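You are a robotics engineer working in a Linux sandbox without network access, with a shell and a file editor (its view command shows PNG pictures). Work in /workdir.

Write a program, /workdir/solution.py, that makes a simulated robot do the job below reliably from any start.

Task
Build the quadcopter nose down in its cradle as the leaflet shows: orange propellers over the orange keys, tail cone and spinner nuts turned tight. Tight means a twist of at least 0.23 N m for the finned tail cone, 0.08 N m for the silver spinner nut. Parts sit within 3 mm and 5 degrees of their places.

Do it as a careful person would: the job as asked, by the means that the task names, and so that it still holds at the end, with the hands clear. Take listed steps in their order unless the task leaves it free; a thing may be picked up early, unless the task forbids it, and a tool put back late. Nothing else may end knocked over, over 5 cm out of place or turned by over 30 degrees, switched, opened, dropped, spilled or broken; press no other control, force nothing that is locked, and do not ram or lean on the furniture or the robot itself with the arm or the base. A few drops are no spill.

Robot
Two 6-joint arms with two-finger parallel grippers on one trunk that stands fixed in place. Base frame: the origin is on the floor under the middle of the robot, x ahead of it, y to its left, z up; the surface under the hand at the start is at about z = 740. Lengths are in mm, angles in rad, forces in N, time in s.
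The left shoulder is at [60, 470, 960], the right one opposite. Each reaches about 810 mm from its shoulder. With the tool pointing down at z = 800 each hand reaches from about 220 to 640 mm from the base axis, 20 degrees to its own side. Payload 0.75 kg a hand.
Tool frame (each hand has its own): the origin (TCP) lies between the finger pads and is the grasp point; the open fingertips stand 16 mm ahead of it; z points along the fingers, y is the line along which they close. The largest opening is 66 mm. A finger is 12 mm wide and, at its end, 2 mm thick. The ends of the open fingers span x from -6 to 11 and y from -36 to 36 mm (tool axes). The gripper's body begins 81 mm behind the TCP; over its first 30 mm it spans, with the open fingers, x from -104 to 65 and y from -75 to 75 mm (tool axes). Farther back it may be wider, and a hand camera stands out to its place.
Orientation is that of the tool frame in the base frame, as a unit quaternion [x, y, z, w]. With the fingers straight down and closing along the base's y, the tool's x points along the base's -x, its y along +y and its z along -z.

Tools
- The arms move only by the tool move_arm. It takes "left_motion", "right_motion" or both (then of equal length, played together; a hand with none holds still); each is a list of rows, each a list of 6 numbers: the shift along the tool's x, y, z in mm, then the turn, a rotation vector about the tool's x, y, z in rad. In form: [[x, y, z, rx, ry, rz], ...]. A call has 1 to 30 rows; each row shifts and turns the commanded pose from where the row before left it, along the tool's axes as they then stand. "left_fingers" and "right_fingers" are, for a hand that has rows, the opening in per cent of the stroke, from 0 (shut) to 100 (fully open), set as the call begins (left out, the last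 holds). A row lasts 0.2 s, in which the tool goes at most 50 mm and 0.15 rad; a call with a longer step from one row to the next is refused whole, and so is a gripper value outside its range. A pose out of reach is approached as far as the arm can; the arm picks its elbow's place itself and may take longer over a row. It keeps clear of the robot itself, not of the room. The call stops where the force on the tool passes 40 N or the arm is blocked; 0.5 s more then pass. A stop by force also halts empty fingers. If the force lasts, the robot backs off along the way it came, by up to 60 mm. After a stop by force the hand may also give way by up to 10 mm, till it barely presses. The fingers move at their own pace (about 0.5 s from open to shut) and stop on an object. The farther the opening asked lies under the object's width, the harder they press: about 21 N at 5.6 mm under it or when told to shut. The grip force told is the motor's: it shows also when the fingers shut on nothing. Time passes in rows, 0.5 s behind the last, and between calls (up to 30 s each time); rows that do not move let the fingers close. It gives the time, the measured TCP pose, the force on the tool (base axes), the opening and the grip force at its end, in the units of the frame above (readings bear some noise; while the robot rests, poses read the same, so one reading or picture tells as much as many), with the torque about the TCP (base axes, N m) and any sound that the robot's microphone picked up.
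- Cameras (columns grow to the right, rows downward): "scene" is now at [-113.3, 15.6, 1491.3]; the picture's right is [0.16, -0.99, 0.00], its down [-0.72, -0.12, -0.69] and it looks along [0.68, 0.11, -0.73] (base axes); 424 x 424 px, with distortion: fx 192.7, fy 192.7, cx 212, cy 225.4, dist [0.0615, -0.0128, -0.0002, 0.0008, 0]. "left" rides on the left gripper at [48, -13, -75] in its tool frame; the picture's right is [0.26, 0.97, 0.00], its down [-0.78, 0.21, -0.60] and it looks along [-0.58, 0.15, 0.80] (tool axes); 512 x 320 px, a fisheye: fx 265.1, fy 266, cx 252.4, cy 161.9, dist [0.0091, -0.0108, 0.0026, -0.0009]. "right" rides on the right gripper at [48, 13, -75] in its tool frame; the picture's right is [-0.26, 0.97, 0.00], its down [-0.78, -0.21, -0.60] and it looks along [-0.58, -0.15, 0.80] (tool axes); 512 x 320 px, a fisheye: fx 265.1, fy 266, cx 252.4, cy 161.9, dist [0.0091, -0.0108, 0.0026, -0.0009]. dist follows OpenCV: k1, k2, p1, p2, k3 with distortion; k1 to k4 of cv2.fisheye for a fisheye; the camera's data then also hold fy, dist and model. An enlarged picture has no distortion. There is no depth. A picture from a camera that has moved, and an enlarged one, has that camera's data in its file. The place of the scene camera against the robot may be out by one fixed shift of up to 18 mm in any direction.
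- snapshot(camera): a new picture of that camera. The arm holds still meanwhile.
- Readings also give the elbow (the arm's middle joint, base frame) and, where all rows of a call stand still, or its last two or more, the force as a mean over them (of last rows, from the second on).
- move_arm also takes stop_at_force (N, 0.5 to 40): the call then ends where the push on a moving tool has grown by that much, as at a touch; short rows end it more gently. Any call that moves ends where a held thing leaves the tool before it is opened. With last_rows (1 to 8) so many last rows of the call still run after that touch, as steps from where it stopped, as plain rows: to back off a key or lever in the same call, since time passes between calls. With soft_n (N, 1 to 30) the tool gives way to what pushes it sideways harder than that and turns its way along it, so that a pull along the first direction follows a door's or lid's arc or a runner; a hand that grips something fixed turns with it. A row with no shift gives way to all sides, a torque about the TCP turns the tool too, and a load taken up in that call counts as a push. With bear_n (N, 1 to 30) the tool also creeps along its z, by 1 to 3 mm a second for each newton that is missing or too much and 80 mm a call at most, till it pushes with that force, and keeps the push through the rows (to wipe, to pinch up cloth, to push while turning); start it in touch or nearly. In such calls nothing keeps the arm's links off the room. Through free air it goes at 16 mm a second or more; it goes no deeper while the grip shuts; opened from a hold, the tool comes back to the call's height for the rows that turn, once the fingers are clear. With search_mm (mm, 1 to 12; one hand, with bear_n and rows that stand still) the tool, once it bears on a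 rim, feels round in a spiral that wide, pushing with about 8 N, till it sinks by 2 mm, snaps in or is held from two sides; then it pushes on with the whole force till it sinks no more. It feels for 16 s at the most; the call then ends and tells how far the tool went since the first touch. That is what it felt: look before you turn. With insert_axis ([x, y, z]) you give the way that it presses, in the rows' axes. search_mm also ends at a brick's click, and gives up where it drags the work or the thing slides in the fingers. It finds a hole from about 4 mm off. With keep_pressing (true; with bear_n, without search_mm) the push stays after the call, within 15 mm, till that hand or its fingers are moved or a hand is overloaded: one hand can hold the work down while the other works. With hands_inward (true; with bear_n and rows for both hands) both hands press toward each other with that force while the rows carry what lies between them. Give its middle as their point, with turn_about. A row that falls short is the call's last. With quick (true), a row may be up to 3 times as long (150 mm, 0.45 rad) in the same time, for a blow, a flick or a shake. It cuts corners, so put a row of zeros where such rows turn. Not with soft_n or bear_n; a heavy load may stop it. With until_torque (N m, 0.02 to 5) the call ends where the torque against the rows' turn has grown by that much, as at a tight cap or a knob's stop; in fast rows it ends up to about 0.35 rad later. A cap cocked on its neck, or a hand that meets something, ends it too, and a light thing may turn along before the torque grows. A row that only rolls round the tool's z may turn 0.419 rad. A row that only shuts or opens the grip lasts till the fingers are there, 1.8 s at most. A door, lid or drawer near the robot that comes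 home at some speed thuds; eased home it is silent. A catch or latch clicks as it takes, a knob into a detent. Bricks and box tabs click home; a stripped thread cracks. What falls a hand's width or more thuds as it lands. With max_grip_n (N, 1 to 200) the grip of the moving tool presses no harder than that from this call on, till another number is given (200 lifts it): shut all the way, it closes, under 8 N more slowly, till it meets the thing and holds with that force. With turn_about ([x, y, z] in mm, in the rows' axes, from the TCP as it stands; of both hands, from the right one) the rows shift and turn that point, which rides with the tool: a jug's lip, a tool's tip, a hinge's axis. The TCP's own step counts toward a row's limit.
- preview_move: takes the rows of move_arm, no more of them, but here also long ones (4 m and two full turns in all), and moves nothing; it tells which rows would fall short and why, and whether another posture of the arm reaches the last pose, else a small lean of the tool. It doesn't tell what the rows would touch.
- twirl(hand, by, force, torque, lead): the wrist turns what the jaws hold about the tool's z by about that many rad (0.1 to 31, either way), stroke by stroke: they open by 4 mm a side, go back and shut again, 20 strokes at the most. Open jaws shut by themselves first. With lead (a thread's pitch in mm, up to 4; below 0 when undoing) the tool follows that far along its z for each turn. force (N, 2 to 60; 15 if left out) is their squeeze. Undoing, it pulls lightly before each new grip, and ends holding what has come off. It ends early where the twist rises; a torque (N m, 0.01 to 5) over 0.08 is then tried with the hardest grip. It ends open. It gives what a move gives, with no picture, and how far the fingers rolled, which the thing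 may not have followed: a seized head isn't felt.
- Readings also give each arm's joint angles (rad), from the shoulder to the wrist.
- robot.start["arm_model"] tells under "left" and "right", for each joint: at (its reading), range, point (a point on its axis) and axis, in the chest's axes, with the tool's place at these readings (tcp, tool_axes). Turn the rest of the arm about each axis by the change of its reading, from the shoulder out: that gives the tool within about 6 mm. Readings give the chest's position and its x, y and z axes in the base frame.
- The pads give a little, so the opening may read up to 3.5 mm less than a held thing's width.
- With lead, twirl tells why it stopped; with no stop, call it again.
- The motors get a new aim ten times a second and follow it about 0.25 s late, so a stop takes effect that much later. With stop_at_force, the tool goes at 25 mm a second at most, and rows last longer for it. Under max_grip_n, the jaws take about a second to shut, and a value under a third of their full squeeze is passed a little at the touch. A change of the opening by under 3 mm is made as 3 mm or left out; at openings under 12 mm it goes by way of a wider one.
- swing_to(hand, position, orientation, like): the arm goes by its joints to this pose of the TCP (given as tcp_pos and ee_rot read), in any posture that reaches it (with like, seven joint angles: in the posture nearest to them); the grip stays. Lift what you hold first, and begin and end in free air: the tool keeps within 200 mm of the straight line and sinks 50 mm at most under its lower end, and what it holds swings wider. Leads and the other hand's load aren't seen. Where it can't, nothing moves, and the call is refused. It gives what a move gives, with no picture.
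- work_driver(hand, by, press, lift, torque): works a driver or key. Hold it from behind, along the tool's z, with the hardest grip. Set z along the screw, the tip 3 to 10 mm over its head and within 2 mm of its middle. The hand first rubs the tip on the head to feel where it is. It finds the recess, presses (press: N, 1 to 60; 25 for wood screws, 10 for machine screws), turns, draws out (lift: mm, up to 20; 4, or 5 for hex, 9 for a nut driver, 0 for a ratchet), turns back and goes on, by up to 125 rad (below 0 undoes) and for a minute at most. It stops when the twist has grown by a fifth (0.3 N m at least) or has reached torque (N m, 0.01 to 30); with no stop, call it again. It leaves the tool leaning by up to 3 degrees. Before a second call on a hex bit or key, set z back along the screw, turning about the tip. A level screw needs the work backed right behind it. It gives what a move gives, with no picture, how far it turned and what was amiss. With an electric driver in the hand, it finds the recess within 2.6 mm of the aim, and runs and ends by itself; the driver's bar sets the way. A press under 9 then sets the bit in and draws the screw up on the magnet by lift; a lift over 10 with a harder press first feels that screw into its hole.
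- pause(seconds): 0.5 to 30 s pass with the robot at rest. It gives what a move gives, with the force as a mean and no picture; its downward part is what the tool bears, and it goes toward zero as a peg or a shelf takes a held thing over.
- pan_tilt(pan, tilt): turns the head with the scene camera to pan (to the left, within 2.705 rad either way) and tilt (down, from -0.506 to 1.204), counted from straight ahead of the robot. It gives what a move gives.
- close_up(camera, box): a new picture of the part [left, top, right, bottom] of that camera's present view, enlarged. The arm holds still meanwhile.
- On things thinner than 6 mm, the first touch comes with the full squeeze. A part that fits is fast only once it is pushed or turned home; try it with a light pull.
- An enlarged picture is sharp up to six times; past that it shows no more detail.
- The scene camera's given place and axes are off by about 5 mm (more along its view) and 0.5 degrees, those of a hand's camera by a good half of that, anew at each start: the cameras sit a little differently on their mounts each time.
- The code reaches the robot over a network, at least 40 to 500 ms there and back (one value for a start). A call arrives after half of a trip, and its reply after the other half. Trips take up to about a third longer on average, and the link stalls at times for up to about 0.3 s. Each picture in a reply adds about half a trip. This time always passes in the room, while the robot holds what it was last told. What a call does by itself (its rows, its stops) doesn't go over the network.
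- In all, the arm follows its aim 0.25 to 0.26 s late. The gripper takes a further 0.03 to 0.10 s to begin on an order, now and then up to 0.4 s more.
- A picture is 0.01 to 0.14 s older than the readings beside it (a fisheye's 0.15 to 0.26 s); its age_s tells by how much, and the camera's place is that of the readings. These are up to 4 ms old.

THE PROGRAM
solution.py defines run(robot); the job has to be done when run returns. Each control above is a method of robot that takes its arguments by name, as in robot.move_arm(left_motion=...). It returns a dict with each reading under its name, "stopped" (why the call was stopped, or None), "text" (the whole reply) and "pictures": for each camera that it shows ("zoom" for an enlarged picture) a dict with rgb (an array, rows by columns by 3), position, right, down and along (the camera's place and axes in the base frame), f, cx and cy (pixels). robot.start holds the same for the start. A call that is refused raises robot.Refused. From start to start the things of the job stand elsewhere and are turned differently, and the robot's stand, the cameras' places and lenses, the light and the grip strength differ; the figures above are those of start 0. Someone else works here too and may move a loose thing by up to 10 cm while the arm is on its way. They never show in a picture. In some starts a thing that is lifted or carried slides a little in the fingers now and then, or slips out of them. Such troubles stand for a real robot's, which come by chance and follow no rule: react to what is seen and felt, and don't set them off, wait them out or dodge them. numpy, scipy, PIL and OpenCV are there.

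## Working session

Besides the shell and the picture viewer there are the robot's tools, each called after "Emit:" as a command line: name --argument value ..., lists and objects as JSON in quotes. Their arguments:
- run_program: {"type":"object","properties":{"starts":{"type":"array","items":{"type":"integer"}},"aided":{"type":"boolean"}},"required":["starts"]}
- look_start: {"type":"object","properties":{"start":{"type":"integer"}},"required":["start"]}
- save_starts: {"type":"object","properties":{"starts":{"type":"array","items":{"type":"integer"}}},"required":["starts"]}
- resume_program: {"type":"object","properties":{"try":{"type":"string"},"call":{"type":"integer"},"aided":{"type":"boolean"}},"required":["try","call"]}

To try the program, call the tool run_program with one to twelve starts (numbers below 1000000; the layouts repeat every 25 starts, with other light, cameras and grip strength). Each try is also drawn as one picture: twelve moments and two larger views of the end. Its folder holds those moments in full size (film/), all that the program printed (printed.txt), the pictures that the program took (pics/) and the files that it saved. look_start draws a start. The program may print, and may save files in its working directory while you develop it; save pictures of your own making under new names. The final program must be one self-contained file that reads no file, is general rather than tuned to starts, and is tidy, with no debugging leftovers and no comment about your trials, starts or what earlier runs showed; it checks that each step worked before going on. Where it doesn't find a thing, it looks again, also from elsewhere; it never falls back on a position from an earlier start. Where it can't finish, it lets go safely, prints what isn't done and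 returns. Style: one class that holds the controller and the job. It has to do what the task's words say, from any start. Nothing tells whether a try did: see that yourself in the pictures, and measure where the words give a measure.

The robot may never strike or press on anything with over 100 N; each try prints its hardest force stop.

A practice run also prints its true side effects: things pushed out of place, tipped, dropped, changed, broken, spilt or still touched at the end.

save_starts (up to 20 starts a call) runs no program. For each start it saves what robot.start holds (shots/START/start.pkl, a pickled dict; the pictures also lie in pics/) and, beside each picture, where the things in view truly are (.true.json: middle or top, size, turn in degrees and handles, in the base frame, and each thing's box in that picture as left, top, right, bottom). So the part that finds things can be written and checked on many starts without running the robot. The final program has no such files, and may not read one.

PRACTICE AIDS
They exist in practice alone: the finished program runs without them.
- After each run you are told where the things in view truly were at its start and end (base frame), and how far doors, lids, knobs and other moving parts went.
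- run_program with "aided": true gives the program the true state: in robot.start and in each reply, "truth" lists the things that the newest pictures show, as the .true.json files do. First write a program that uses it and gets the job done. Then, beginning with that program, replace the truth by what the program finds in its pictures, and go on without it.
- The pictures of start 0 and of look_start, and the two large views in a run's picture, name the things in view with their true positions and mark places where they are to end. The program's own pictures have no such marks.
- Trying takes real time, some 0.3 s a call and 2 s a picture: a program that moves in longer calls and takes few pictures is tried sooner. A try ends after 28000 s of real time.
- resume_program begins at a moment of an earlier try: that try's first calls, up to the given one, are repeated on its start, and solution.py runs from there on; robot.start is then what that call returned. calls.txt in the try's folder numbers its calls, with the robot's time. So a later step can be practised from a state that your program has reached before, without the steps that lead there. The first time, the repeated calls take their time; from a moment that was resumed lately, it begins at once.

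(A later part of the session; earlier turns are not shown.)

```bash
cd /workdir; cat src/i_handle.py; cat dev/harness.py; cat dev/mock.py
```

```text
    # ---- handling

    def reach(self, arm, T, opening=None):
        """Travels to a pose of the tool; the other arm makes way if need be."""
        goal, other = inverse(arm.hand, T), self.other(arm)
        body = gather(self.bodies(other))
        if other.held is None and self.clearance(arm, goal[None], body, 55, STROKE, self.load(arm), floor=0) < 55:
            self.park(other)
        for care in CARES:
            if self.travel(arm, goal, opening, care):
                return
            if other.held is None:
                self.park(other)
        raise Setback(f"the {arm.hand} arm finds no way")

    def grip(self, arm, thing, turn, number):
        """Closes in on the part under the eye of the hand's camera, and shuts the fingers on it."""
        grasps = grasps_of(thing.kind)
        grasp, width = grasps.poses[turn, number], grasps.widths[number]
        point = np.array([PAD_X, 0, FINGERTIP - grasps.depths[number]])
        planned = self.where(thing) @ grasp
        self.reach(arm, planned @ shift(0, 0, -45), min(width + SPARE, STROKE))
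        for back in (16, 0):
            if self.look(arm.camera, thing, slack=spread(4, 6)) is False and back:
                thing.sure = False
                raise Setback(f"the {thing.kind} is not where it was")
            if len(KINDS[thing.kind].turns) > 12:      # a round part shows no heading
                thing.pose = thing.pose @ pose(rz(gap(self.where(thing), planned @ inv(grasp))[5]))
            if stride(gap(planned, self.where(thing) @ grasp) * (1, 1, 1, 0.2, 0.2, 0.2)) > 8:
                raise Setback(f"the {thing.kind} has moved")
            self.slide(arm, self.where(thing) @ grasp @ shift(0, 0, -back))
        if not any(self.settle(arm, self.where(thing) @ grasp, point, within) for within in (1, 2.2, 4)):
            raise Setback(f"the fingers do not come round the {thing.kind}")
        self.set_fingers(arm, 0)
        self.say('grip', thing.kind, 'width', width, arm.opening, gap(self.where(thing) @ grasp, self.where(arm)) * (1, 1, 1, 57, 57, 57))  # DEV
        if not -5.5 < arm.opening - width < 4:
            self.set_fingers(arm, min(max(width, arm.opening) + SPARE, STROKE))
            thing.sure = False
            raise Setback(f"the fingers missed the {thing.kind}")
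        arm.contact, arm.loose = point, grasps.costs[number] >= LOOSE

    def take_along(self, arm, thing):
        """From now on the part rides with the hand, the point where it is gripped midway between the fingers."""
        self.attach(thing, arm)
        arm.held, arm.grip_width, contact = thing, arm.opening, apply(inv(thing.pose), arm.contact)
        A = adjoint(pose(thing.pose[:3, :3].T, contact))
        self.loosen(thing, A @ spread((0.7, 2, 0.7), (2, 3, 2)) @ A.T)

    @staticmethod
    def slip(arm):
        """How the held part may have slid and swivelled in the fingers."""
        A = adjoint(inv(arm.held.pose) @ pose(p=arm.contact))
        return A @ spread((3, 1.5, 3), (7, 10, 7) if arm.loose else (3, 10, 3)) @ A.T

    @staticmethod
    def check_grip(arm):
        if arm.opening < arm.grip_width - 3:
            raise Setback(f"the {arm.held.kind} has slipped out")

    def check_hold(self, arm):
        """Makes sure that the part is still between the fingers, and sees how."""
        self.check_grip(arm)
        return self.look(arm.camera, arm.held, slack=self.slip(arm))

    def let_go(self, arm):
        self.attach(arm.held, None)
        self.loosen(arm.held, spread(1, 2))
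        arm.held = None
        self.set_fingers(arm, min(arm.grip_width + SPARE, STROKE))

    def back_off(self, arm, by=45):
        self.slide(arm, self.where(arm) @ shift(0, 0, -by), 12)

    def lift(self, arm):
        """Takes the hand straight up; from under something, it first goes aside."""
        start, obstacles, best = self.where(arm), self.obstacles(arm), -np.inf
        for aside in np.vstack([0 * Z, *(circle(far, 0, 16) for far in (25, 55, 90))]):
            way = np.vstack([np.linspace(5 * Z, 5 * Z + aside, 10), np.linspace(aside + 10 * Z, aside + LIFT * Z, 8)])
            q = inverse(arm.hand, pose(p=way) @ start)
            if np.isfinite(self.strain(arm, q, GIVE)).all():
                spare = self.clearance(arm, q, obstacles, 4, arm.opening, self.load(arm))
                straight = not aside.any() and spare.min() > min(spare[0], 2) - 1
                worth = np.inf if straight else spare.min() + spare.mean() - 0.004 * np.linalg.norm(aside)
                if worth > best and (straight or spare[1:].min() > 0):
                    best, corners = worth, way[[0, 9, -1] if aside.any() else [-1]]
                if straight:
                    break
        if best == -np.inf:
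            self.nudge(arm, LIFT * Z, 10)
            return self.anchor(arm)
        for corner in corners:
            self.slide(arm, pose(p=corner) @ start, 10 if best == np.inf else 5)

    def lower(self, arm, point, level, patience=6.5):
        """Lowers a point that rides with the tool to a level, unless it lags behind the aim by `patience`."""
        height, lag = apply(self.where(arm), point)[2] - level, 0
        while height > 1 and lag < patience:
            by = np.clip(height / 2, min(max(height, 2), 3), 6)
            self.nudge(arm, -by * Z, 1 + int(by / 2.5))
            before, height = height, apply(self.where(arm), point)[2] - level
            lag = max(0, 0.9 * lag + by - (before - height))
        self.say(f'   lower left {height:.1f} lag {lag:.1f}')  # DEV

    def pick(self, thing, side, turn, number):
        arm = self.arms[side]
        self.grip(arm, thing, turn, number)
        self.take_along(arm, thing)
        self.lift(arm)
        self.check_hold(arm)

    def put_down(self, arm, place):
        thing = arm.held
        self.reach(arm, shift(0, 0, LIFT) @ place @ inv(thing.pose))
        self.check_hold(arm)
        self.slide(arm, shift(0, 0, 6) @ place @ inv(thing.pose), 6)
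        lowest = apply(self.where(thing), thing.shape.corners)[:, 2].argmin()
        self.lower(arm, apply(thing.pose, thing.shape.corners[lowest]), apply(place, thing.shape.corners)[:, 2].min() - 0.7, 4)
        self.let_go(arm)
        self.back_off(arm)
        thing.sure = bool(self.look(arm.camera, thing, slack=spread(4, 6), least=0.6))

    def hand_over(self, giver, plan):
        taker, thing = self.other(giver), giver.held
        self.reach(giver, forward(giver.hand, plan.posture))
        self.check_hold(giver)
        if self.inspect(thing, [taker], taker, 1.0, slack=self.slip(giver)) is False:
            raise Setback(f"the {thing.kind} is not seen in the hand")
        self.grip(taker, thing, plan.turn, plan.number)
        self.take_along(taker, thing)
        giver.held = None
        self.set_fingers(giver, min(giver.grip_width + SPARE, STROKE))
        self.back_off(giver)
        self.look(giver.camera, thing, slack=self.slip(taker))
        self.check_hold(taker)

    def holder(self, thing):
        return next((arm for arm in self.arms if arm.held is thing), None)

    def pick_for(self, thing, final, relay):
        """Picks the part up with the grasp from which the whole way costs least, given each grasp's `final` cost."""
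        grasps = grasps_of(thing.kind)
        rough = self.pick_costs(thing, fine=0) + np.minimum(final, final.min() + 5)[:, None]
        arm = self.arms[rough.min((1, 2)).argmin()] if np.isfinite(rough).any() else self.nearest_arm(self.middle(thing))
        self.make_way(self.other(arm), self.middle(thing))
        if self.inspect(thing, [arm], within=1.0, slack=spread(4, 6)) is False:
            thing.sure = False
            raise Setback(f"the {thing.kind} is not where it was")
        self.weigh_down(thing)
        picks = self.pick_costs(thing)
        if np.isinf(picks.min()):
            raise Setback(f"no hand gets at the {thing.kind}")
        picks += self.rng.uniform(0, 0.2 + 0.5 * self.setbacks, picks.shape)
        totals = picks + final[:, None]
        for side, arm in enumerate(self.arms):
            order = np.argsort(picks[side].min(0))
            for number in order[:9:2] if totals.min() > picks[side].min() + final[1 - side].min() + 3 else ():
                turn = picks[side, :, number].argmin()
                if np.isfinite(picks[side, turn, number]):
                    swap = self.exchange(arm, thing, grasps.poses[turn, number], grasps.widths[number], final[1 - side])
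                    totals[side, turn, number] = min(totals[side, turn, number], picks[side, turn, number] + swap.cost + 2)
        if totals.min() > picks.min() + final.min() + 8:
            totals = np.minimum(totals, picks + np.minimum(relay().costs, 50)[:, None])
        self.say('pick_for', thing.kind, picks.min((1, 2)), final.min(1), totals.min((1, 2)))  # DEV
        self.pick(thing, *np.unravel_index(totals.argmin(), totals.shape))

    def swap_hands(self, arm, costs):
        """Plans the best handover, given the costs of each arm's grasps; if none leads on, any that changes the grasp."""
        thing, onward = arm.held, costs[self.arms.index(self.other(arm))]
        swap = self.exchange(arm, thing, inv(thing.pose), arm.grip_width, onward)
        if np.isinf(swap.cost):
            swap = self.exchange(arm, thing, inv(thing.pose), arm.grip_width, self.rng.uniform(15, 17, len(onward)))
        return swap

    def fetch(self, thing, seat):
        """Gets the part into a hand that can fit it as it holds it; by way of the other hand or the table, if need be.

        Gives the arm, and turns the seat the way round that suits it."""
        final = self.seat_costs(thing, seat)
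        if np.isinf(final.min()):
            raise Setback(f"no hand reaches the seat of the {thing.kind}")
        relay = functools.cache(lambda: self.relay(thing, final, self.obstacles(but=[thing])))
        for tried in range(8):
            if self.holder(thing) is None:
                self.pick_for(thing, final, relay)
            arm = self.holder(thing)
            cost, spin = self.best_spin(arm, seat)
            self.say('fetch', arm.hand, cost, arm.loose)  # DEV
            if cost < final.min() + 5 + 2 * tried and not arm.loose:
                seat.pose = seat.pose @ spin
                return arm
            swap = self.swap_hands(arm, final)
            cost, place = self.best_place(arm, relay()) if swap.cost > final.min() + 8 else (np.inf, None)
            self.say('  swap', swap.cost, 'relay', cost)  # DEV
            if cost < swap.cost:
                self.put_down(arm, place)
            elif np.isfinite(swap.cost):
                self.hand_over(arm, swap)
        raise Setback(f"no way is found to hold the {thing.kind} for its seat")

    def move_aside(self, thing, obstacles):
        """Puts the part where it will be well to hand among those obstacles."""
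        self.say('move_aside', thing.kind, self.middle(thing))  # DEV
        relay = self.relay(thing, np.tile(np.where(grasps_of(thing.kind).costs < LOOSE, 0, 4), (2, 1)), obstacles)
        if self.holder(thing) is None:
            self.pick_for(thing, np.minimum(relay.costs, 50), lambda: relay)
        for _ in range(4):
            arm = self.holder(thing)
            cost, place = self.best_place(arm, relay)
            if np.isfinite(cost):
                return self.put_down(arm, place)
            if np.isfinite((swap := self.swap_hands(arm, relay.costs)).cost):
                self.hand_over(arm, swap)
        raise Setback(f"no place is found for the {thing.kind}")

from core import *
import pickle,os,time,sys,traceback,copy
np.set_printoptions(precision=2,suppress=True,linewidth=200)
class _L:
    def write(s,t):
        with open('log.txt','a') as f: f.write(t)
    def flush(s): pass
LOG=_L() if '/runs/' in os.getcwd() else sys.stdout
def truth_kind(n):
    for k in ('fuselage','wing holder','parts holder','wing','pack','controller','cone','orange propeller','white propeller','nut'):
        if k in n: return k
def truth_pose(t,kind):
    sh=shape_of(*KINDS[kind].model); R=rz(np.radians(t['yaw']))
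    if kind=='fuselage' and t['tilt']>170: R=R@rx(np.pi)
    if kind=='wing': R=R@(ry(np.radians(t['tilt'])) if t['tilt']<30 else rx(np.radians(t['tilt'])))
    return pose(R,np.array(t['centre'])-R@sh.middle)
def draw(pic,fit,expected=None,shape=None,label=''):
    im=(255*(pic.rgb[...,::-1]/255.)**0.7).astype(np.uint8)
    if fit is not None:
        for (u,v),k in zip(project(pic,apply(fit.pose,fit.edges.points))+.5,fit.fits): im[max(int(v),0):int(v)+2,max(int(u),0):int(u)+2]=(0,255,0) if k>0.35 else (0,0,255)
    cv2.putText(im,label,(3,28),0,0.55,(0,255,255),1); return im
class Dev(Builder):
    verbose=1; setbacks=0; duds=[]
    def __init__(s,robot):
        s.log=[]; s.moves=[]; s.n=0; s.calls=0; s.tag=''; s.now=0; os.makedirs('fits',exist_ok=True); super().__init__(robot)
    def say(s,*a): print(f'[{s.now:.0f}s cpu{time.process_time():.0f} c{s.calls}]',*a,flush=True,file=LOG)
    def call(s,name,**k):
        r=super().call(name,**k); s.calls+=1; s.now=r['time']; s.last=r
        if s.now>getattr(s,'limit',3600): raise KeyError('time')
        odd=[l for l in r['text'].split('\n') if l and not l.startswith(('time:','left_','right_','chest','head pan','left joints allow','right joints allow'))]
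        if odd and getattr(s,'texts',1): s.say('   TEXT',' | '.join(odd)[:300])
        return r
    def follow(s,arm,path,*a,**k):
        q0=inverse(arm.hand,arm.read); path=np.array(path); prev=path[-2] if len(path)>1 else s.joints(arm)
        want=path[-1]-s.error_slopes(arm,path[-1])@arm.errors
        r=super().follow(arm,path,*a,**k)
        s.moves.append(dict(hand=arm.hand,q0=q0,want=want,last=path[-1]-prev,cmd=inverse(arm.hand,arm.command),q=inverse(arm.hand,arm.read),held=arm.held and arm.held.kind,tag=s.tag,rows=len(path)))
        return r
    def route(s,arm,goal,opening,care):
        r=super().route(arm,goal,opening,care)
        if r is None:
            s.last_goal=(arm.hand,goal,opening); ob=s.obstacles(arm)
            s.say('  NO ROUTE',arm.hand,goal,'strain',s.strain(arm,goal,GIVE),'room',s.clearance(arm,np.array([s.joints(arm),goal]),ob,25,opening,s.load(arm)))
        return r
    def close_up(s,camera,*a):
        p=super().close_up(camera,*a); s.calls+=1
        if getattr(s,'keep',0): s.log.append(dict(tag=s.tag,cam=camera.name,pic=dict(rgb=p.rgb,f=p.f,cx=p.centre[0]+.5,cy=p.centre[1]+.5,position=p.told[:3,3],right=p.told[:3,0],down=p.told[:3,1],along=p.told[:3,2]),
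                C=s.where(camera),things=[(t.kind,s.where(t)) for t in s.things],arms={a.hand:(s.joints(a),a.opening,s.where(a)) for a in s.arms}))
        return p
    def rated(s,pic,kind,fit,rate,rest): s.__dict__.setdefault('out',[]).append((kind,rate,fit))
    def scanned(s,p):
        im=(255*(p.rgb[...,::-1].clip(0,255)/255.)**.7).astype(np.uint8); out=s.__dict__.pop('out',[]); s.n+=1
        for kind,rate,fit in out:
            for (u,v),k in zip(project(p,apply(fit.pose,fit.edges.points))+.5,fit.fits): im[int(v):int(v)+p.zoom,int(u):int(u)+p.zoom]=((0,255,0) if k>0.35 else (0,0,255)) if hasattr(fit,'taken') else (255,0,255)
        cv2.imwrite(f'fits/{s.n}.jpg',im); s.say('  scan',s.n,' '.join(('' if hasattr(f,'taken') else '~')+f'{k[:4]} {r:.2f}' for k,r,f in out))
    def compare(s):
        """estimates against the truth seen so far (aided runs)"""
        tr=[(truth_kind(t['name']),np.array(t['centre'])) for t in s.robot.truth.values()]; D=[]
        for t in s.things:
            c=[c-s.middle(t) for k,c in tr if k==t.kind]
            if c: D.append((t.kind,min(c,key=np.linalg.norm)))
        if D:
            off=np.median([d for k,d in D],0); s.say('TRUTH offset',off,'worst',' '.join(f'{k[:4]}{(d-off).round(1)}' for k,d in sorted(D,key=lambda x:-np.linalg.norm(x[1]-off))[:4]))
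    def seen(s,pic,camera,thing,expected,fit):
        s.n+=1; d=gap(expected,fit.pose); mv=apply(fit.pose,thing.shape.middle)-apply(expected,thing.shape.middle)
        lab=f'{s.n} {camera.name} {thing.kind} q{fit.quality:.2f} n{fit.count} d{np.hypot(*mv[:2]):.1f}/{mv[2]:.1f} r{np.degrees(np.linalg.norm(d[3:])):.1f}'
        cv2.imwrite(f'fits/{s.n}.jpg',draw(pic,fit,label=lab))
        if s.verbose: s.say('  fit',lab)
    def from_truth(s,truth,kinds=None):
        for t in truth:
            k=truth_kind(t['name'])
            if k in KINDS and (kinds is None or k in kinds): s.add_thing(k,truth_pose(t,k),spread(1.5,3))
    def spied(s,kind,spot):
        L=[t for t in getattr(s.robot,'latest',()) if kind in t['name'] and np.linalg.norm(np.array(t['centre'])-spot)<30]
        return [(t['centre'],t['yaw']) for t in L]
    def troubled(s,error):
        s.say('SETBACK',repr(error),' < '.join(f'{f.name}:{f.lineno}' for f in traceback.extract_tb(error.__traceback__)[:0:-1])); s.ntr=getattr(s,'ntr',0)+1; s.checkpoint(f't{s.ntr}')
        if s.ntr>getattr(s,'most',25) or s.setbacks>=getattr(s,'in_row',9): raise KeyError('stop')
    def install(s,seat):
        super().install(seat); s.checkpoint(f's{sum(x.done for x in s.seats)}')
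    def dump(s): pickle.dump(s.log,open('log.pkl','wb')); pickle.dump(s.moves,open('moves.pkl','wb'))
    def checkpoint(s,name):
        d={k:v for k,v in vars(s).items() if k not in('robot','log','moves','last')}; shapes=[(t,t.shape) for t in s.things]
        for t in s.things: t.shape=None
        pickle.dump(d,open(f'ck_{name}.pkl','wb'))
        for t,sh in shapes: t.shape=sh
        s.say('CHECKPOINT',name,__import__('resource').getrusage(0).ru_maxrss//1024,'MB')
    @classmethod
    def resume(cls,robot,path):
        s=cls.__new__(cls); vars(s).update(pickle.load(open(path,'rb'))); s.robot=robot; s.log=[]; s.moves=[]; os.makedirs('fits',exist_ok=True)
        for t in s.things:
            t.shape=shape_of(*KINDS[t.kind].model); vars(t).setdefault('oriented',vars(t).get('upright',True)); vars(t).setdefault('doubts',0); t.fitted|=t.kind=='cradle'; vars(t).setdefault('sure',True); vars(t).setdefault('moves',0)
        for a in s.arms: a.way=[]
        s.patience=60
        if not hasattr(s,'table'): s.table=s.add_node(np.eye(4),spread(0,0))
        for k,v in dict(seats=[],hint=None,duds=[],cradle=s.named('cradle')[0] if s.named('cradle') else None).items(): vars(s).setdefault(k,v)
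        return s
class Spy:
    def __init__(s,robot): s._r=robot; s.truth={}; s.latest=s._l=(); s.start=robot.start; s.Refused=robot.Refused
    def __getattr__(s,name):
        def call(**k):
            r=getattr(s._r,name)(**k)
            s.latest=r.get('truth') or getattr(s,'_l',()); s._l=s.latest
            for t in r.get('truth') or (): s.truth[t['name'],tuple(np.round(np.array(t['centre'])/4))]=t
            return r
        return call
def guarded(f):
    def run(robot):
        box=[]; robot=Spy(robot)
        try: f(robot,box)
        except Exception:
            print(traceback.format_exc()[-400:]); print(traceback.format_exc(),file=LOG)
            if box: box[0].checkpoint('fail')
        finally:
            if box: box[0].dump()
    return run
def start0(robot,box):
    b=Dev.resume(robot,'/workdir/runs/010_start0/ck_cal.pkl'); box.append(b)
    for a in b.arms: a.leads=np.array([-FRICTION,FRICTION])
    for t in b.things:
        if t.kind!='cradle': t.pose=shift(11.5,3.5,.4)@t.pose
    b.add_thing('leaflet',pose(rz(.1),(668,160,740)),spread(1,1))
    return b
"""Offline dry run: the world is what the program believes; the robot is kinematic with sag and backlash."""
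from harness import *
class Refused(Exception): pass
class Mock:
    Refused=Refused
    def __init__(s,b):
        s.b=b; s.t=getattr(b,'now',0); s.cmd={}; s.q={}; s.open={}; s.force={}; s.width={}; s.tz=0
        for a in b.arms:
            s.q[a.hand]=inverse(a.hand,a.read); s.cmd[a.hand]=a.command if a.command is not None else a.read; s.open[a.hand]=a.opening; s.force[a.hand]=0; s.width[a.hand]=a.grip_width if a.held else 0
    def go(s,h):
        q=inverse(h,s.cmd[h]); q=q+SAG*weight_torques(h,q)
        s.q[h]=np.clip(s.q[h],q-FRICTION,q+FRICTION)
    def reply(s):
        r=dict(time=s.t,text='',stopped=None)
        for h in HANDS:
            T=forward(h,s.q[h]); r.update({h+'_tcp_pos':T[:3,3].tolist(),h+'_ee_rot':Rotation.from_matrix(T[:3,:3]).as_quat().tolist(),h+'_grip_width':s.open[h],h+'_gripper_force':s.force[h],h+'_ft_force':[0,0,0],h+'_wrist_torque':[0,0,s.tz]})
        return r
    def swing_to(s,hand,position,orientation,like):
        s.cmd[hand]=pose(Rotation.from_quat(orientation).as_matrix(),position); s.go(hand); s.t+=1.5; return s.reply()
    def move_arm(s,**k):
        import json; json.dumps(k)
        for h in HANDS:
            if h+'_motion' not in k: continue
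            rows=np.array(k[h+'_motion'],float); assert 1<=len(rows)<=30
            assert np.linalg.norm(rows[:,:3],axis=1).max()<=50 and np.linalg.norm(rows[:,3:],axis=1).max()<=.15,rows
            if h+'_fingers' in k:
                o=k[h+'_fingers']*STROKE/100; assert 0<=k[h+'_fingers']<=100
                s.open[h]=max(o,s.width[h]); s.force[h]=21*(o<s.width[h]+.1)
                if o>s.width[h]+1: s.width[h]=0
            for r in rows: s.cmd[h]=s.cmd[h]@step(r); s.go(h)
            s.t+=.2*len(rows)+.9
        return s.reply()
class Dry(Dev):
    verbose=0; limit=1e9; in_row=5; most=14
    def checkpoint(s,n): pass
    def look(s,camera,*things,slack=None,least=0.45):
        found=[]
        for thing in things:
            p=apply(s.where(thing),landmarks(thing.shape)); fit=None
            if s.visible(camera,p,[thing]).sum()>=12:
                s.robot.t+=.5
                T=s.relation(camera,thing)[0]
                if thing.kind=='cone' and thing.fitted:
                    seat=[x for x in s.seats if x.part is thing][0]; turned=-gap(s.seat_pose(seat),s.where(thing))[5]; over=wrap(s.thread_left(SimpleNamespace(kind='cone',turned=turned)))
                    if over<0: thing.pose=thing.pose@pose(rz(-over)); T=s.relation(camera,thing)[0]
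                s.absorb(camera,thing,T,np.linalg.inv(spread((.15,.15,.6),.3))); thing.oriented=True
                fit=SimpleNamespace(quality=.9,count=200,surprise=1)
            found.append(fit)
        return found[0]
    def grip(s,arm,thing,turn,number):
        f=s.set_fingers
        def sf(a,o,**k):
            if o==0: s.robot.width[a.hand]=grasps_of(thing.kind).widths[number]-1
            return f(a,o,**k)
        s.set_fingers=sf
        try: super().grip(arm,thing,turn,number)
        finally: del s.set_fingers
    def swing(s,arm,T,track,start,end,wait=0,drift=0*Z,**o):
        if o.get('opening')==0:
            seat=s.next_seat(); d=s.__dict__.setdefault('nuts',{}); a=d.get(seat.number,seat.turned); total=2*np.pi*6
            by=np.angle(complex(*track(start)[:2,1])/complex(*track(end)[:2,1]))-.04
            hand=np.angle(complex(*(T@track(end))[:2,1])); d[seat.number]=min(a+by,total); tight=a+by>total
            ph=(d[seat.number]+hand)%(np.pi/4)-np.pi/8
            s.robot.width[arm.hand]=14.1+(1.1*(1-abs(ph)/(np.pi/8)) if tight else s.rng.uniform(0,1.1)); s.robot.tz=.2 if tight else .05
        return super().swing(arm,T,track,start,end,wait,drift,**o)
    def scan_table(s): pass
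    def take_stock(s):
        for t in s.things: t.sure=True
def world(n):
    b=Dry.resume(None,f'/workdir/dev/worlds/{n}.pkl'); vars(b).pop('cradle',None); b.robot=Mock(b); b.seats=[]
    for t in b.things: t.oriented=True
    return b
if __name__=='__main__':
    for a in sys.argv[1:]:
        t0=time.process_time()
        if a.isdigit():
            b=world(a); b.build()
        else:
            b=Dry.resume(None,a); b.robot=Mock(b); b.ntr=0
            while b.next_seat(): b.attempt(b.advance)
            b.leave()
        print('END',a,b.robot.t,time.process_time()-t0)
```

```bash
cd /workdir; cat dev/strokes.py; cd dev; cd ..; python3 dev/strokes.py 049_start3 | head -90; grep -n "def nut_model" -A14 src/c_parts.py
```

```text
import sys,re
for f in sys.argv[1:]:
    out=[];last=None
    for l in open(f'/workdir/runs/{f}/log.txt'):
        if ' arc ' in l or 'gauge' in l and 'nut' in l or 'SETBACK' in l:
            if out: print('   ',' '.join(out)); out=[]
            print(l[:110].rstrip().split('] ',1)[1])
        m=re.search(r'stroke (\S+) \[(.*?)\] (\S+) \[(.*?)\] \[(.*)\]',l)
        if m:
            y=re.search(r'\], (\S+)\)',m[5]); y=float(y[1]) if y else None
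            d='?' if y is None or last is None else round((last-y)%360); last=y if y is not None else last
            out.append(f"{d}/{float(m[4].split(',')[2])*100:.0f}/{float(m[3]):.1f}")
    print('   ',' '.join(out))
SETBACK RuntimeError('the right arm does not reach') slide:1809 < land:2241 < enter:2264 <
gauge True nut [0.01 0.61 5.53] rot [-0.05 -0.65  3.55]
arc right (-57, -9, 4) [127.5   92.5  101.25] 7.062960826572326
    ?/3/14.1 44/3/14.1 45/1/14.1 46/5/14.1 45/4/14.1 46/3/14.1 46/6/14.1 44/2/13.9 41/4/13.9 48/4/13.9 46/1/14.1 45/2/14.1 46/4/14.1 44/3/14.1 45/3/14.1 45/3/14.1 45/4/14.1 45/2/14.1 45/4/14.1 45/2/14.1 44/1/14.1 44/-1/14.1 45/5/14.1 45/1/14.1 46/4/14.1 45/4/14.1 44/4/14.1 45/4/14.1 45/0/14.1 45/1/14.1 46/1/14.1 44/4/14.1 46/2/14.1 44/2/14.1 44/-1/14.1 45/0/14.1 45/-1/14.1 45/1/13.9 45/2/14.1 45/4/13.9 46/4/14.1 45/4/14.1
SETBACK RuntimeError('the right arm was stopped: stopped in row 11 (right hand): the held
gauge True nut [ 0.08 -0.09  1.79] rot [ 0.65  0.69 -0.06]
arc right (-57, -9, 0) [130.    90.   103.33] 281.6911927186506
    55/1/14.2 36/2/14.1 44/2/14.1 47/2/13.9 45/2/14.1 43/13/14.1 13/4/14.4 0/2/14.4 0/3/14.4 0/1/14.4 359/-2/14.4 359/5/14.4 2/6/14.6 0/1/14.4 0/3/14.4 0/4/14.6 0/7/14.4 359/2/14.4 1/4/14.4 0/5/14.4 0/1/14.4 0/3/14.4 0/3/14.4 0/2/14.4 359/2/14.4 1/6/14.4 0/2/14.4 0/1/14.4 359/-1/14.4 1/-1/14.4 359/4/14.4 1/4/14.4 359/2/14.4 0/1/14.4 1/-3/14.4 359/-2/14.2 1/5/14.4 0/4/14.4 0/4/14.4 358/-1/14.4 2/5/14.4 359/2/14.4 0/8/14.4 1/1/14.4 358/5/14.4 2/3/14.4 0/0/14.4 0/1/14.4 0/5/14.4 0/4/14.4 358/2/14.4 2/8/14.6 0/-3/14.6 359/0/14.4 359/-3/14.4 1/4/14.6 0/-1/14.4 1/5/14.6
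gauge True nut [ 0.31 -0.35  0.74] rot [0.98 0.92 0.22]
gauge True nut [ 0.04 -0.17  5.22] rot [-0.47  0.28 -0.11]
arc right (-10, 0, 0) [372.5  215.   293.75] 7.126619678258234
    113/5/14.2 159/6/14.8 159/4/14.1 159/3/14.8 158/5/14.1 159/6/14.8 157/4/14.1 158/4/14.8 158/7/14.1 158/6/14.8 156/11/14.1 159/6/14.8 156/6/14.1 36/4/14.2 34/8/14.8 18/17/14.1 9/5/14.4 0/9/14.4 0/3/14.4 0/4/14.4 0/4/14.4 1/2/14.4 1/17/14.8 0/15/14.8 0/16/14.8 0/20/14.8 0/16/14.8 0/16/14.8 0/18/14.8
gauge True nut [-0.08  0.07  0.41] rot [-0.31 -0.31  0.25]
gauge True nut [ 0.15 -0.08  5.13] rot [  0.01  -0.68 -36.62]
arc right (-20, 0, 0) [460.   312.5  386.25] 38.826899945403426
    215/9/14.8 148/3/14.4 146/6/14.1 145/4/14.6 147/8/14.8 147/7/14.4 146/7/14.1 145/5/14.6 147/5/14.8 149/9/14.4 145/2/14.1 136/4/14.1 145/14/14.6 122/8/14.1 34/7/14.6 32/7/14.8 27/7/14.1 26/23/14.8 1/23/14.8 0/24/14.8 0/22/14.8 0/27/14.6 0/23/14.8 0/23/14.8
gauge True nut [0.04 0.17 0.3 ] rot [0.02 0.28 0.07]
gauge True nut [0.09 0.08 5.09] rot [ -0.43  -0.25 -37.59]
arc left (-20, 0, 0) [382.5  225.   303.75] 37.16364098855995
    69/10/14.1 155/7/14.8 160/7/14.1 155/3/14.8 161/7/14.1 156/4/14.8 159/8/14.1 156/6/14.8 159/6/14.1 156/5/14.8 159/9/14.1 157/10/14.8 159/5/14.1 34/8/14.6 20/8/14.4 17/21/14.8 359/19/14.8 1/20/14.8 0/18/14.8 0/22/14.8
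gauge True nut [-0.03  0.12  0.26] rot [-0.96  0.24  0.02]
    
100:def nut_model(grip=8.03, grip_top=9.16, r1=7.58, r2=7.3, r3=5.39, r4=2.34, top=18.0):
101-    return [solid(lathe([(grip, 0), (grip, grip_top)]), "steel"),
102-            solid(lathe([(r1, grip_top), (r2, 11.5), (r3, 14.7), (r4, 17), (0.6, top)]), "steel", 50)], []
103-
104-
105-def tray_model():
106-    return [solid(box(*TRAY[:2], (0, TRAY[2])), "tray")], []
107-
108-
109-def post_model():
110-    """From the top of the post on which a propeller waits."""
111-    return [solid(lathe([(4.5, -12), (4.5, 0)], 12), "tray"), solid(lathe([(2.5, 0), (2.5, 6)], 12), "steel")], []
112-
113-
114-def rack_model(pitch=72.33, fin_in=24.06, fin_out=51.65, slot=7.5, fin=10.2, fin_top=28.5, block_at=-37.31, block=6.81,
```

```bash
cd /workdir; cat > dev/t49.py <<'E'
import sys,re,glob,numpy as np
np.set_printoptions(precision=1,suppress=True,linewidth=220)
for f in sorted(glob.glob('/workdir/runs/04[459]_start*/log.txt')):
    arcs=[]
    for l in open(f):
        if '] arc ' in l: arcs.append([l.split('] arc ')[1][:50].strip(),[]])
        m=re.search(r'stroke (\S+) \[(.*?)\] (\S+) \[(.*?)\] \[(.*)\]',l)
        if m and arcs: arcs[-1][1].append([float(x) for x in m[2].split()]+[float(m[3])])
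    for a,e in arcs:
        e=np.array(e)
        if len(e)>1 and (e[:,2].max()>3.5 or e[:,2].min()<-3): print(f.split('/')[3],a,len(e),'z',np.percentile(e[:,2],[0,50,90,100]),'max of pair min',np.minimum(e[1:,2],e[:-1,2]).max().round(1))
E
python3 dev/t49.py; grep -n "def eased" -A6 src/*.py; grep -n "def pose" -A10 src/a_geometry.py; grep -n "def take_readings" -A22 src/*.py
```

```text
044_start0 left [ 0.34  0.   -0.94] [305.  170.  237.5] 0.511 22 z [-3.5 -1.  -0.2  0.7] max of pair min -0.2
044_start0 left [ 0.  0. -1.] [260.  102.5 260. ] 1.209301895 30 z [-3.3 -2.  -0.6  0.2] max of pair min 0.0
044_start0 left [ 0.  0. -1.] [195.   37.5 195. ] 4.995388802 12 z [-3.1 -0.3  1.2  1.8] max of pair min 1.1
044_start1 right [-0.71  0.   -0.71] [162.5 122.5 162.5] 5.28 51 z [-3.2  0.1  1.8  2.5] max of pair min 1.9
044_start1 right [-0.71  0.   -0.71] [160.  122.5 160. ] 0.53 23 z [1.2 3.3 4.3 5.8] max of pair min 5.2
044_start1 left [ 0.78  0.   -0.63] [387.5 270.  342.5] 4.601 14 z [-3.4 -1.4  0.5  0.7] max of pair min -0.3
044_start1 right [ 0.  0. -1.] [227.5  70.  225. ] 5.10352588 12 z [-3.3 -2.6 -1.7 -0.5] max of pair min -1.8
044_start1 right [ 0.  0. -1.] [225.   67.5 225. ] 0.55751371 23 z [-3.3 -1.2 -0.5  0.9] max of pair min -0.8
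045_start11 right [ 0.71  0.   -0.71] [387.5 275.  330. ] 41.0 25 z [-3.3 -1.4 -0.5 -0.1] max of pair min -0.4
045_start14 right [ 0.74  0.   -0.67] [112.5  87.5 100. ] 18.2 99 z [-4.5 -0.6  0.9  4.4] max of pair min 1.6
045_start14 right [ 0.34  0.   -0.94] [465.  307.5 385. ] 38.6 20 z [-3.3 -1.4  0.3  0.8] max of pair min 0.3
045_start14 left [ 0.17  0.   -0.98] [272.5 115.  200. ] 38.23 20 z [-4.8 -1.6 -0.5 -0.3] max of pair min -0.5
045_start2 left [ 0.5   0.   -0.87] [215. 135. 175.] 1839.466 9 z [-18.7  -7.7  -1.9  -1.1] max of pair min -2.1
045_start2 left [ 0.5   0.   -0.87] [217.5 135.  175. ] 2280. 6 z [-19.  -12.4  -0.6  -0.3] max of pair min -17.2
045_start2 right [ 0.74  0.   -0.67] [437.5 317.5 375. ] 41.2 25 z [-4.5 -1.9 -1.3 -0.8] max of pair min -1.4
045_start2 left [ 0.  0. -1.] [257.5 100.  257.5] 39.83004771 22 z [-3.4 -2.6 -1.1 -0.6] max of pair min -1.0
045_start3 right [ 0.74  0.   -0.67] [82.5 57.5 70. ] 23.5814 43 z [-6.7 -0.4  0.4  1.4] max of pair min 0.4
045_start4 right [ 0.74  0.   -0.67] [347.5 327.5 340. ] 13.2 135 z [-5.  -0.2  1.1  3.3] max of pair min 1.2
045_start4 left [ 0.34  0.   -0.94] [337.5 185.  260. ] 39.59 20 z [-4.6 -0.8  0.2  0.5] max of pair min 0.2
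045_start4 left [ 0.5   0.   -0.87] [457.5 300.  382.5] 39.66 20 z [-4.  -1.   0.2  0.7] max of pair min 0.1
045_start9 left [-0.71  0.   -0.71] [250.  192.5 195. ] 39.52 42 z [-4.1 -2.4 -1.7 -1. ] max of pair min -1.7
049_start13 left (-60, 9, 4) [327.5  300.   318.33] 16.0090458 50 z [3.9 5.8 6.9 7.8] max of pair min 6.7
049_start13 left (-60, 9, 4) [327.5  300.   318.33] 1034.06708 3 z [ 8.5  9.9 10.3 10.4] max of pair min 8.5
049_start13 left (-51, 3, 4) [330.   310.   318.33] 1147.55537 17 z [0.1 2.1 3.4 8.5] max of pair min 3.0
049_start20 left (-30, 0, 0) [347.5 272.5 310. ] 39.9919416278 6 z [ 1.   4.7  9.7 12.5] max of pair min 6.9
049_start20 left (0, 0, 0) [270.  112.5 270. ] 37.204379180754 21 z [-3.9 -1.4  0.   0.1] max of pair min 0.1
049_start21 left (-66, 9, 4) [117.5 102.5 117.5] 4.95512917974 69 z [0.1 2.9 4.7 5.8] max of pair min 5.4
049_start21 left (60, -9, 4) [302.5 287.5 302.5] 1142.16320710 81 z [0.6 3.  4.7 7.8] max of pair min 5.1
049_start21 left (-60, 9, 4) [135.   102.5  124.17] 1732.27175 35 z [-1.8  1.4  3.1  4. ] max of pair min 3.6
049_start21 right (-51, 0, 0) [190.  70. 110.] 27.726928517621 25 z [-3.8 -1.   0.1  1.8] max of pair min 0.1
049_start23 left (-42, 0, 0) [315.   282.5  301.46] 39.8918907 74 z [-0.5  0.7  2.   4. ] max of pair min 2.5
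049_start23 right (-51, 0, 0) [467.5 347.5 387.5] 39.358442182 26 z [-3.7 -0.2  0.6  1.6] max of pair min 0.4
049_start3 right (-57, -9, 0) [130.    90.   103.33] 281.6911 58 z [-4.1  0.7  1.4  2.5] max of pair min 1.3
049_start5 right (-48, 0, 0) [320.   267.5  280.62] 41.555201 49 z [-0.2  1.3  2.4  4.2] max of pair min 3.3
049_start6 left (0, 0, 0) [307.5  150.   294.38] 40.043891248 22 z [-1.1  1.1  1.9  3.7] max of pair min 1.6
049_start7 right (45, 0, 0) [305. 265. 305.] 28.7868194002563 31 z [-4.2 -0.6  0.7  2.3] max of pair min 0.7
049_start7 right (-48, 0, 0) [125.  85.  85.] 935.07048014120 31 z [-3.9  0.2  0.9  2.3] max of pair min 0.8
049_start7 left (-30, 0, 0) [480.   322.5  401.25] 39.5068107 22 z [0.4 2.3 3.6 4.7] max of pair min 3.0
049_start8 left (-63, 6, 0) [272.5 237.5 272.5] 22.5745064303 73 z [-0.5  2.   3.1  4.3] max of pair min 3.6
src/a_geometry.py:97:def eased(rows):
src/a_geometry.py-98-    """The shares of a way of so many full rows that are done after each row, with a gentle start and end."""
src/a_geometry.py-99-    k = np.arange(int(rows + 2.5))
src/a_geometry.py-100-    speeds = np.minimum(np.minimum(k + 0.7, k[::-1] + 0.5), 2)
src/a_geometry.py-101-    return np.cumsum(speeds) / speeds.sum()
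src/a_geometry.py-102-
src/a_geometry.py-103-
20:def pose(R=np.eye(3), p=(0, 0, 0)):
21-    T = np.zeros(np.broadcast_shapes(np.shape(R)[:-2], np.shape(p)[:-1]) + (4, 4))
22-    T[..., :3, :3], T[..., :3, 3], T[..., 3, 3] = R, p, 1
23-    return T
24-
25-
26-def shift(x, y, z):
27-    return pose(p=(x, y, z))
28-
29-
30-def inv(T):
src/e_estimate.py:135:    def take_readings(self, reply):
src/e_estimate.py-136-        for arm in self.arms:
src/e_estimate.py-137-            before = arm.read
src/e_estimate.py-138-            arm.read = pose(Rotation.from_quat(reply[arm.hand + "_ee_rot"]).as_matrix(), reply[arm.hand + "_tcp_pos"])
src/e_estimate.py-139-            arm.opening, arm.squeeze = float(reply[arm.hand + "_grip_width"]), float(reply[arm.hand + "_gripper_force"])
src/e_estimate.py-140-            if before is not None:
src/e_estimate.py-141-                kept = np.exp(-max(stride(gap(before, arm.read)) - 0.5, 0) / 120)
src/e_estimate.py-142-                arm.pose = step(kept * gap(np.eye(4), arm.pose))
src/e_estimate.py-143-                self.P[arm.block] *= kept
src/e_estimate.py-144-                self.P[:, arm.block] *= kept
src/e_estimate.py-145-                self.loosen(arm, (1 - kept ** 2) * PLAY)
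src/e_estimate.py-146-
```

```bash
cd /workdir; grep -n "arc left (-30, 0, 0) \[347.5" -A32 runs/049_start20/log.txt | cut -c1-190; grep -n "arc left (-66, 9, 4)" -A300 runs/049_start21/log.txt | grep -v " fit " | cut -c1-150 | head -50
```

```text
782:[1358s cpu137 c1063] arc left (-30, 0, 0) [347.5 272.5 310. ] 39.991941627805794
783-[1368s cpu137 c1066]   fit 519 left wing q0.57 n202 d1.6/0.2 r0.3
784-[1368s cpu137 c1067]   fit 520 left nut q0.79 n119 d1.7/1.0 r0.9
785-[1372s cpu137 c1070]   fit 521 left wing q0.61 n255 d1.8/0.3 r0.3
786-[1372s cpu137 c1071]   fit 522 left nut q0.67 n122 d0.3/0.1 r0.7
787-[1377s cpu137 c1072]    stroke 2120 [0.41 2.79 2.71] 14.0 [0.0, -0.07, 0.09] [([597.0, 104.0, 960.0], 39.0)] astray [ 3.45 -0.32 -2.42]
788-[1385s cpu137 c1074]    stroke 2046 [1.81 2.8  6.22] 14.8 [0.01, -0.07, 0.1] [([598.0, 103.0, 959.0], -39.0)] astray [ 3.45 -0.32 -2.42]
789-[1392s cpu137 c1076]    stroke 1973 [1.4  2.05 6.9 ] 15.0 [-0.04, -0.05, 0.03] [([598.0, 102.0, 959.0], -114.0)] astray [ 3.45 -0.32 -2.42]
790-[1396s cpu138 c1078]   fit 523 left wing q0.63 n256 d1.8/0.8 r1.2
791-[1396s cpu138 c1079]   fit 524 left nut q0.67 n122 d0.3/-0.2 r0.8
792-[1403s cpu138 c1083]    stroke 1899 [ 2.02  1.25 12.49] 14.0 [-0.05, -0.07, 0.01] [([598.0, 103.0, 959.0], 176.0)] astray [ 4.28  1.43 -1.78]
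793-[1411s cpu138 c1085]    stroke 1825 [-0.56  1.49  3.11] 14.0 [0.01, -0.07, 0.08] [([597.0, 104.0, 960.0], 88.0)] astray [ 4.28  1.43 -1.78]
794-[1420s cpu138 c1089]    stroke 1751 [-0.35  2.78  1.02] 15.0 [0.04, -0.17, 0.05] [([597.0, 104.0, 959.0], 12.0)] astray [ 4.28  1.43 -1.78]
795-[1424s cpu138 c1091]   fit 525 left wing q0.31 n258 d3.3/0.6 r2.4
796-[1424s cpu138 c1092]   fit 526 left nut q0.39 n101 d4.1/-2.4 r2.7
797-[1424s cpu138 c1092] SETBACK RuntimeError('the nut is not seen on its motor') stroke:2494 < twist_nut:2527 < screw_nut:2550 < install:2640 < install:80 < advance:2719
798-[1424s cpu138 c1092] CHECKPOINT t2 534 MB
799-[1430s cpu138 c1095]   fit 527 scene nut q0.74 n41 d1.0/4.1 r0.4
800-[1430s cpu138 c1096]   fit 528 scene nut q0.82 n36 d1.7/8.3 r2.8
801-[1430s cpu138 c1097]   fit 529 scene nut q0.78 n31 d1.6/11.8 r0.2
802-[1430s cpu138 c1097] SEAT 12 nut [597.67 109.09 946.07]
803-[1435s cpu138 c1099]   fit 530 left nut q0.79 n118 d2.4/-0.3 r1.7
804-[1435s cpu139 c1100]   fit 531 left wing q0.70 n288 d1.8/-0.5 r1.2
805-[1440s cpu139 c1102]   fit 532 right nut q0.67 n105 d2.0/-1.7 r0.6
806-[1440s cpu139 c1103]   fit 533 right wing q0.68 n379 d1.0/-1.0 r0.5
807-[1443s cpu139 c1105]   fit 534 left nut q0.72 n121 d1.4/0.5 r0.6
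808-[1443s cpu139 c1106]   fit 535 left wing q0.58 n166 d0.6/0.8 r0.1
809-[1446s cpu140 c1108]   fit 536 right nut q0.73 n108 d0.4/-2.1 r0.1
810-[1446s cpu140 c1109]   fit 537 right wing q0.78 n383 d0.8/-0.7 r0.6
811-[1446s cpu140 c1109] gauge True nut [-0.02  0.52  4.62] rot [-1.15  0.25 -0.25]
812-[1446s cpu140 c1109] arc left (-30, 0, 0) [322.5  275.   310.62] 484.41170748676143
813-[1453s cpu140 c1112]   fit 538 left wing q0.60 n197 d0.0/0.2 r0.3
814-[1453s cpu140 c1113]   fit 539 left nut q0.79 n120 d0.7/0.4 r0.4
819:[1819s cpu157 c1114] arc left (-66, 9, 4) [117.5 102.5 117.5] 4.955129179744659
824-[1839s cpu158 c1123]    stroke 2155 [-0.53  0.46  3.3 ] 14.1 [0.06, 0.19, 0.06] [([646.0, 49.0, 962.0], -146.0)] astray [ 0.29 -1.29 -0.72]
825-[1845s cpu158 c1126]    stroke 2137 [-1.53 -0.63  1.69] 14.1 [0.09, 0.2, 0.05] [([644.0, 48.0, 963.0], -148.0)] astray [ 0.29 -1.29 -0.72]
826-[1852s cpu158 c1129]    stroke 2119 [-1.68 -0.28  2.34] 14.1 [-0.01, 0.19, 0.04] [([644.0, 47.0, 964.0], -149.0)] astray [ 0.29 -1.29 -0.72]
829-[1860s cpu158 c1133]    stroke 2101 [-1.42 -1.36  0.75] 14.1 [0.02, 0.22, 0.02] [([645.0, 45.0, 963.0], -152.0)] astray [ 0.51 -2.4  -0.56]
830-[1865s cpu158 c1135]    stroke 2082 [-1.91  0.5   2.7 ] 14.7 [0.02, 0.18, 0.04] [([644.0, 47.0, 964.0], -161.0)] astray [ 0.51 -2.4  -0.56]
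831-[1871s cpu158 c1137]    stroke 2064 [-1.99  0.03  2.27] 14.1 [0.06, 0.26, 0.08] [([644.0, 46.0, 963.0], 168.0)] astray [ 0.51 -2.4  -0.56]
834-[1878s cpu159 c1141]    stroke 2046 [-0.83  0.86  4.36] 14.1 [0.05, 0.18, 0.04] [([646.0, 47.0, 962.0], 166.0)] astray [ 0.4  -2.9  -0.54]
835-[1883s cpu159 c1143]    stroke 2028 [-1.25 -0.41  2.53] 14.1 [0.08, 0.23, 0.03] [([645.0, 47.0, 963.0], 166.0)] astray [ 0.4  -2.9  -0.54]
836-[1891s cpu159 c1147]    stroke 2010 [-2.16  0.67  0.05] 14.1 [0.04, 0.22, 0.08] [([644.0, 47.0, 964.0], 165.0)] astray [ 0.4  -2.9  -0.54]
839-[1901s cpu159 c1153]    stroke 1992 [-1.46  1.    2.4 ] 14.1 [0.03, 0.22, 0.0] [([645.0, 47.0, 963.0], 166.0)] astray [ 0.53 -2.35 -0.42]
840-[1908s cpu159 c1156]    stroke 1975 [-0.78  1.    2.4 ] 14.1 [0.02, 0.2, 0.05] [([646.0, 47.0, 962.0], 166.0)] astray [ 0.53 -2.35 -0.42]
841-[1914s cpu159 c1159]    stroke 1957 [-0.28  2.28  4.05] 13.8 [0.01, 0.07, 0.06] [([646.0, 49.0, 962.0], 167.0)] astray [ 0.53 -2.35 -0.42]
842-[1914s cpu159 c1159]    still False [14.1 14.1 14.1 14.1 14.1 14.1 13.8] [0.08 0.04 0.03 0.08 0.   0.05 0.06] 13.8
845-[1922s cpu159 c1163]    stroke 2064 [-0.8   0.94  3.03] 14.1 [-0.01, 0.18, 0.03] [([645.0, 50.0, 963.0], 165.0)] astray [ 0.63 -1.02 -0.74]
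846-[1928s cpu159 c1166]    stroke 2047 [-1.14 -0.4   3.97] 15.0 [0.0, 0.18, 0.06] [([645.0, 48.0, 963.0], 152.0)] astray [ 0.63 -1.02 -0.74]
847-[1934s cpu159 c1168]    stroke 2029 [-1.18  1.96  3.88] 14.1 [0.04, 0.18, 0.05] [([645.0, 50.0, 962.0], 124.0)] astray [ 0.63 -1.02 -0.74]
850-[1941s cpu159 c1172]    stroke 2012 [-0.66  1.14  3.46] 14.1 [0.02, 0.25, 0.01] [([646.0, 48.0, 962.0], 121.0)] astray [ 0.86 -1.87 -0.96]
851-[1946s cpu159 c1174]    stroke 1993 [-2.22  0.31  1.02] 14.1 [0.09, 0.25, 0.04] [([644.0, 49.0, 963.0], 120.0)] astray [ 0.86 -1.87 -0.96]
852-[1953s cpu159 c1177]    stroke 1975 [-0.97  1.79  1.73] 14.1 [0.02, 0.23, 0.01] [([646.0, 47.0, 962.0], 120.0)] astray [ 0.86 -1.87 -0.96]
855-[1962s cpu160 c1182]    stroke 1957 [-0.85  2.44  3.97] 14.4 [-0.01, 0.09, 0.02] [([647.0, 51.0, 961.0], 113.0)] astray [ 1.75 -2.73 -1.51]
856-[1968s cpu160 c1185]    stroke 1939 [-1.74  1.62  3.51] 14.4 [0.04, 0.15, 0.04] [([646.0, 52.0, 962.0], 85.0)] astray [ 1.75 -2.73 -1.51]
857-[1977s cpu160 c1190]    stroke 1920 [-3.06  1.18  2.36] 13.8 [0.07, 0.24, 0.08] [([644.0, 52.0, 964.0], 77.0)] astray [ 1.75 -2.73 -1.51]
860-[1987s cpu160 c1196]    stroke 1902 [-1.58  1.99  4.19] 14.1 [-0.06, 0.14, 0.02] [([645.0, 52.0, 962.0], 72.0)] astray [ 1.4  -0.92 -0.9 ]
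861-[1994s cpu160 c1199]    stroke 1884 [-1.66  1.38  5.43] 15.0 [0.04, 0.16, 0.04] [([645.0, 51.0, 963.0], 56.0)] astray [ 1.4  -0.92 -0.9 ]
862-[2001s cpu160 c1202]    stroke 1866 [-2.72  0.65  5.78] 14.1 [0.08, 0.12, 0.04] [([644.0, 52.0, 963.0], 33.0)] astray [ 1.4  -0.92 -0.9 ]
865-[2010s cpu160 c1207]    stroke 1848 [-2.02 -0.21  5.39] 13.8 [0.02, 0.11, 0.03] [([645.0, 49.0, 962.0], 30.0)] astray [ 1.   -0.11 -0.66]
866-[2019s cpu160 c1212]    stroke 1829 [-3.07 -0.35  3.14] 14.1 [0.02, 0.14, 0.01] [([644.0, 50.0, 964.0], 28.0)] astray [ 1.   -0.11 -0.66]
867-[2028s cpu160 c1217]    stroke 1811 [-3.69  0.16  2.45] 14.7 [0.01, 0.11, 0.05] [([643.0, 51.0, 964.0], 15.0)] astray [ 1.   -0.11 -0.66]
870-[2038s cpu161 c1223]    stroke 1793 [-4.08 -0.8   3.8 ] 14.1 [0.15, 0.15, 0.03] [([643.0, 48.0, 965.0], -14.0)] astray [ 1.06 -1.38 -0.8 ]
871-[2043s cpu161 c1225]    stroke 1774 [-3.31  0.29  4.55] 14.1 [0.06, 0.15, 0.04] [([644.0, 51.0, 964.0], -17.0)] astray [ 1.06 -1.38 -0.8 ]
872-[2050s cpu161 c1228]    stroke 1755 [-2.71 -0.73  4.92] 14.7 [0.05, 0.13, 0.05] [([644.0, 49.0, 963.0], -29.0)] astray [ 1.06 -1.38 -0.8 ]
875-[2058s cpu161 c1233]    stroke 1737 [-3.42 -0.26  2.97] 14.1 [0.12, 0.24, 0.05] [([643.0, 49.0, 964.0], -59.0)] astray [ 0.71 -2.02 -0.16]
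876-[2065s cpu161 c1236]    stroke 1719 [-3.16 -1.02  2.92] 14.1 [0.11, 0.18, 0.07] [([643.0, 48.0, 964.0], -61.0)] astray [ 0.71 -2.02 -0.16]
877-[2072s cpu161 c1239]    stroke 1700 [-2.32  0.53  5.06] 14.4 [0.0, 0.14, 0.01] [([644.0, 49.0, 963.0], -68.0)] astray [ 0.71 -2.02 -0.16]
880-[2080s cpu161 c1244]    stroke 1682 [-2.84  0.04  2.95] 14.1 [0.12, 0.21, 0.03] [([643.0, 48.0, 964.0], -100.0)] astray [ 0.49 -1.96  0.06]
881-[2087s cpu161 c1247]    stroke 1664 [-2.52  1.56  4.66] 14.1 [0.1, 0.24, 0.0] [([644.0, 48.0, 963.0], -106.0)] astray [ 0.49 -1.96  0.06]
882-[2093s cpu161 c1249]    stroke 1645 [-2.5   1.03  4.31] 14.1 [0.0, 0.14, 0.03] [([644.0, 49.0, 963.0], -109.0)] astray [ 0.49 -1.96  0.06]
885-[2104s cpu162 c1256]    stroke 1627 [-3.25  0.34  0.94] 15.0 [0.11, 0.19, 0.0] [([642.0, 49.0, 965.0], -128.0)] astray [-0.34  0.34  0.73]
886-[2109s cpu162 c1258]    stroke 1609 [-3.09 -0.27  2.15] 14.1 [0.13, 0.19, 0.04] [([642.0, 50.0, 965.0], -148.0)] astray [-0.34  0.34  0.73]
887-[2114s cpu162 c1260]    stroke 1590 [-2.11 -0.54  3.12] 13.8 [0.04, 0.16, 0.01] [([643.0, 48.0, 964.0], -151.0)] astray [-0.34  0.34  0.73]
890-[2126s cpu162 c1267]    stroke 1572 [-3.59  1.25  3.14] 14.1 [-0.02, 0.2, 0.04] [([642.0, 49.0, 965.0], -154.0)] astray [ 0.07 -2.63  0.61]
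891-[2131s cpu162 c1269]    stroke 1553 [-3.26  1.18  2.62] 15.0 [0.04, 0.28, 0.01] [([642.0, 50.0, 964.0], -170.0)] astray [ 0.07 -2.63  0.61]
892-[2136s cpu162 c1271]    stroke 1534 [-1.12  1.48  4.41] 14.1 [0.09, 0.16, 0.05] [([645.0, 51.0, 962.0], 166.0)] astray [ 0.07 -2.63  0.61]
895-[2148s cpu162 c1278]    stroke 1516 [-3.68 -1.37  1.13] 14.1 [0.05, 0.11, -0.01] [([642.0, 50.0, 965.0], 161.0)] astray [ 0.46 -0.25  0.4 ]
896-[2153s cpu162 c1280]    stroke 1498 [-3.6  0.7  2.7] 15.0 [0.09, 0.22, 0.05] [([643.0, 50.0, 964.0], 143.0)] astray [ 0.46 -0.25  0.4 ]
897-[2162s cpu162 c1285]    stroke 1480 [-4.19  0.07  0.71] 14.1 [0.14, 0.14, 0.02] [([642.0, 49.0, 965.0], 122.0)] astray [ 0.46 -0.25  0.4 ]
900-[2171s cpu162 c1290]    stroke 1461 [-2.8   1.63  0.87] 14.1 [0.16, 0.24, 0.03] [([642.0, 50.0, 965.0], 121.0)] astray [-1.2  -1.67  1.52]
901-[2177s cpu163 c1293]    stroke 1443 [-1.94  0.66  1.04] 14.1 [0.15, 0.24, 0.07] [([642.0, 50.0, 964.0], 120.0)] astray [-1.2  -1.67  1.52]
902-[2186s cpu163 c1298]    stroke 1425 [-2.13  0.13  1.44] 14.1 [0.12, 0.21, 0.04] [([642.0, 50.0, 964.0], 119.0)] astray [-1.2  -1.67  1.52]
```

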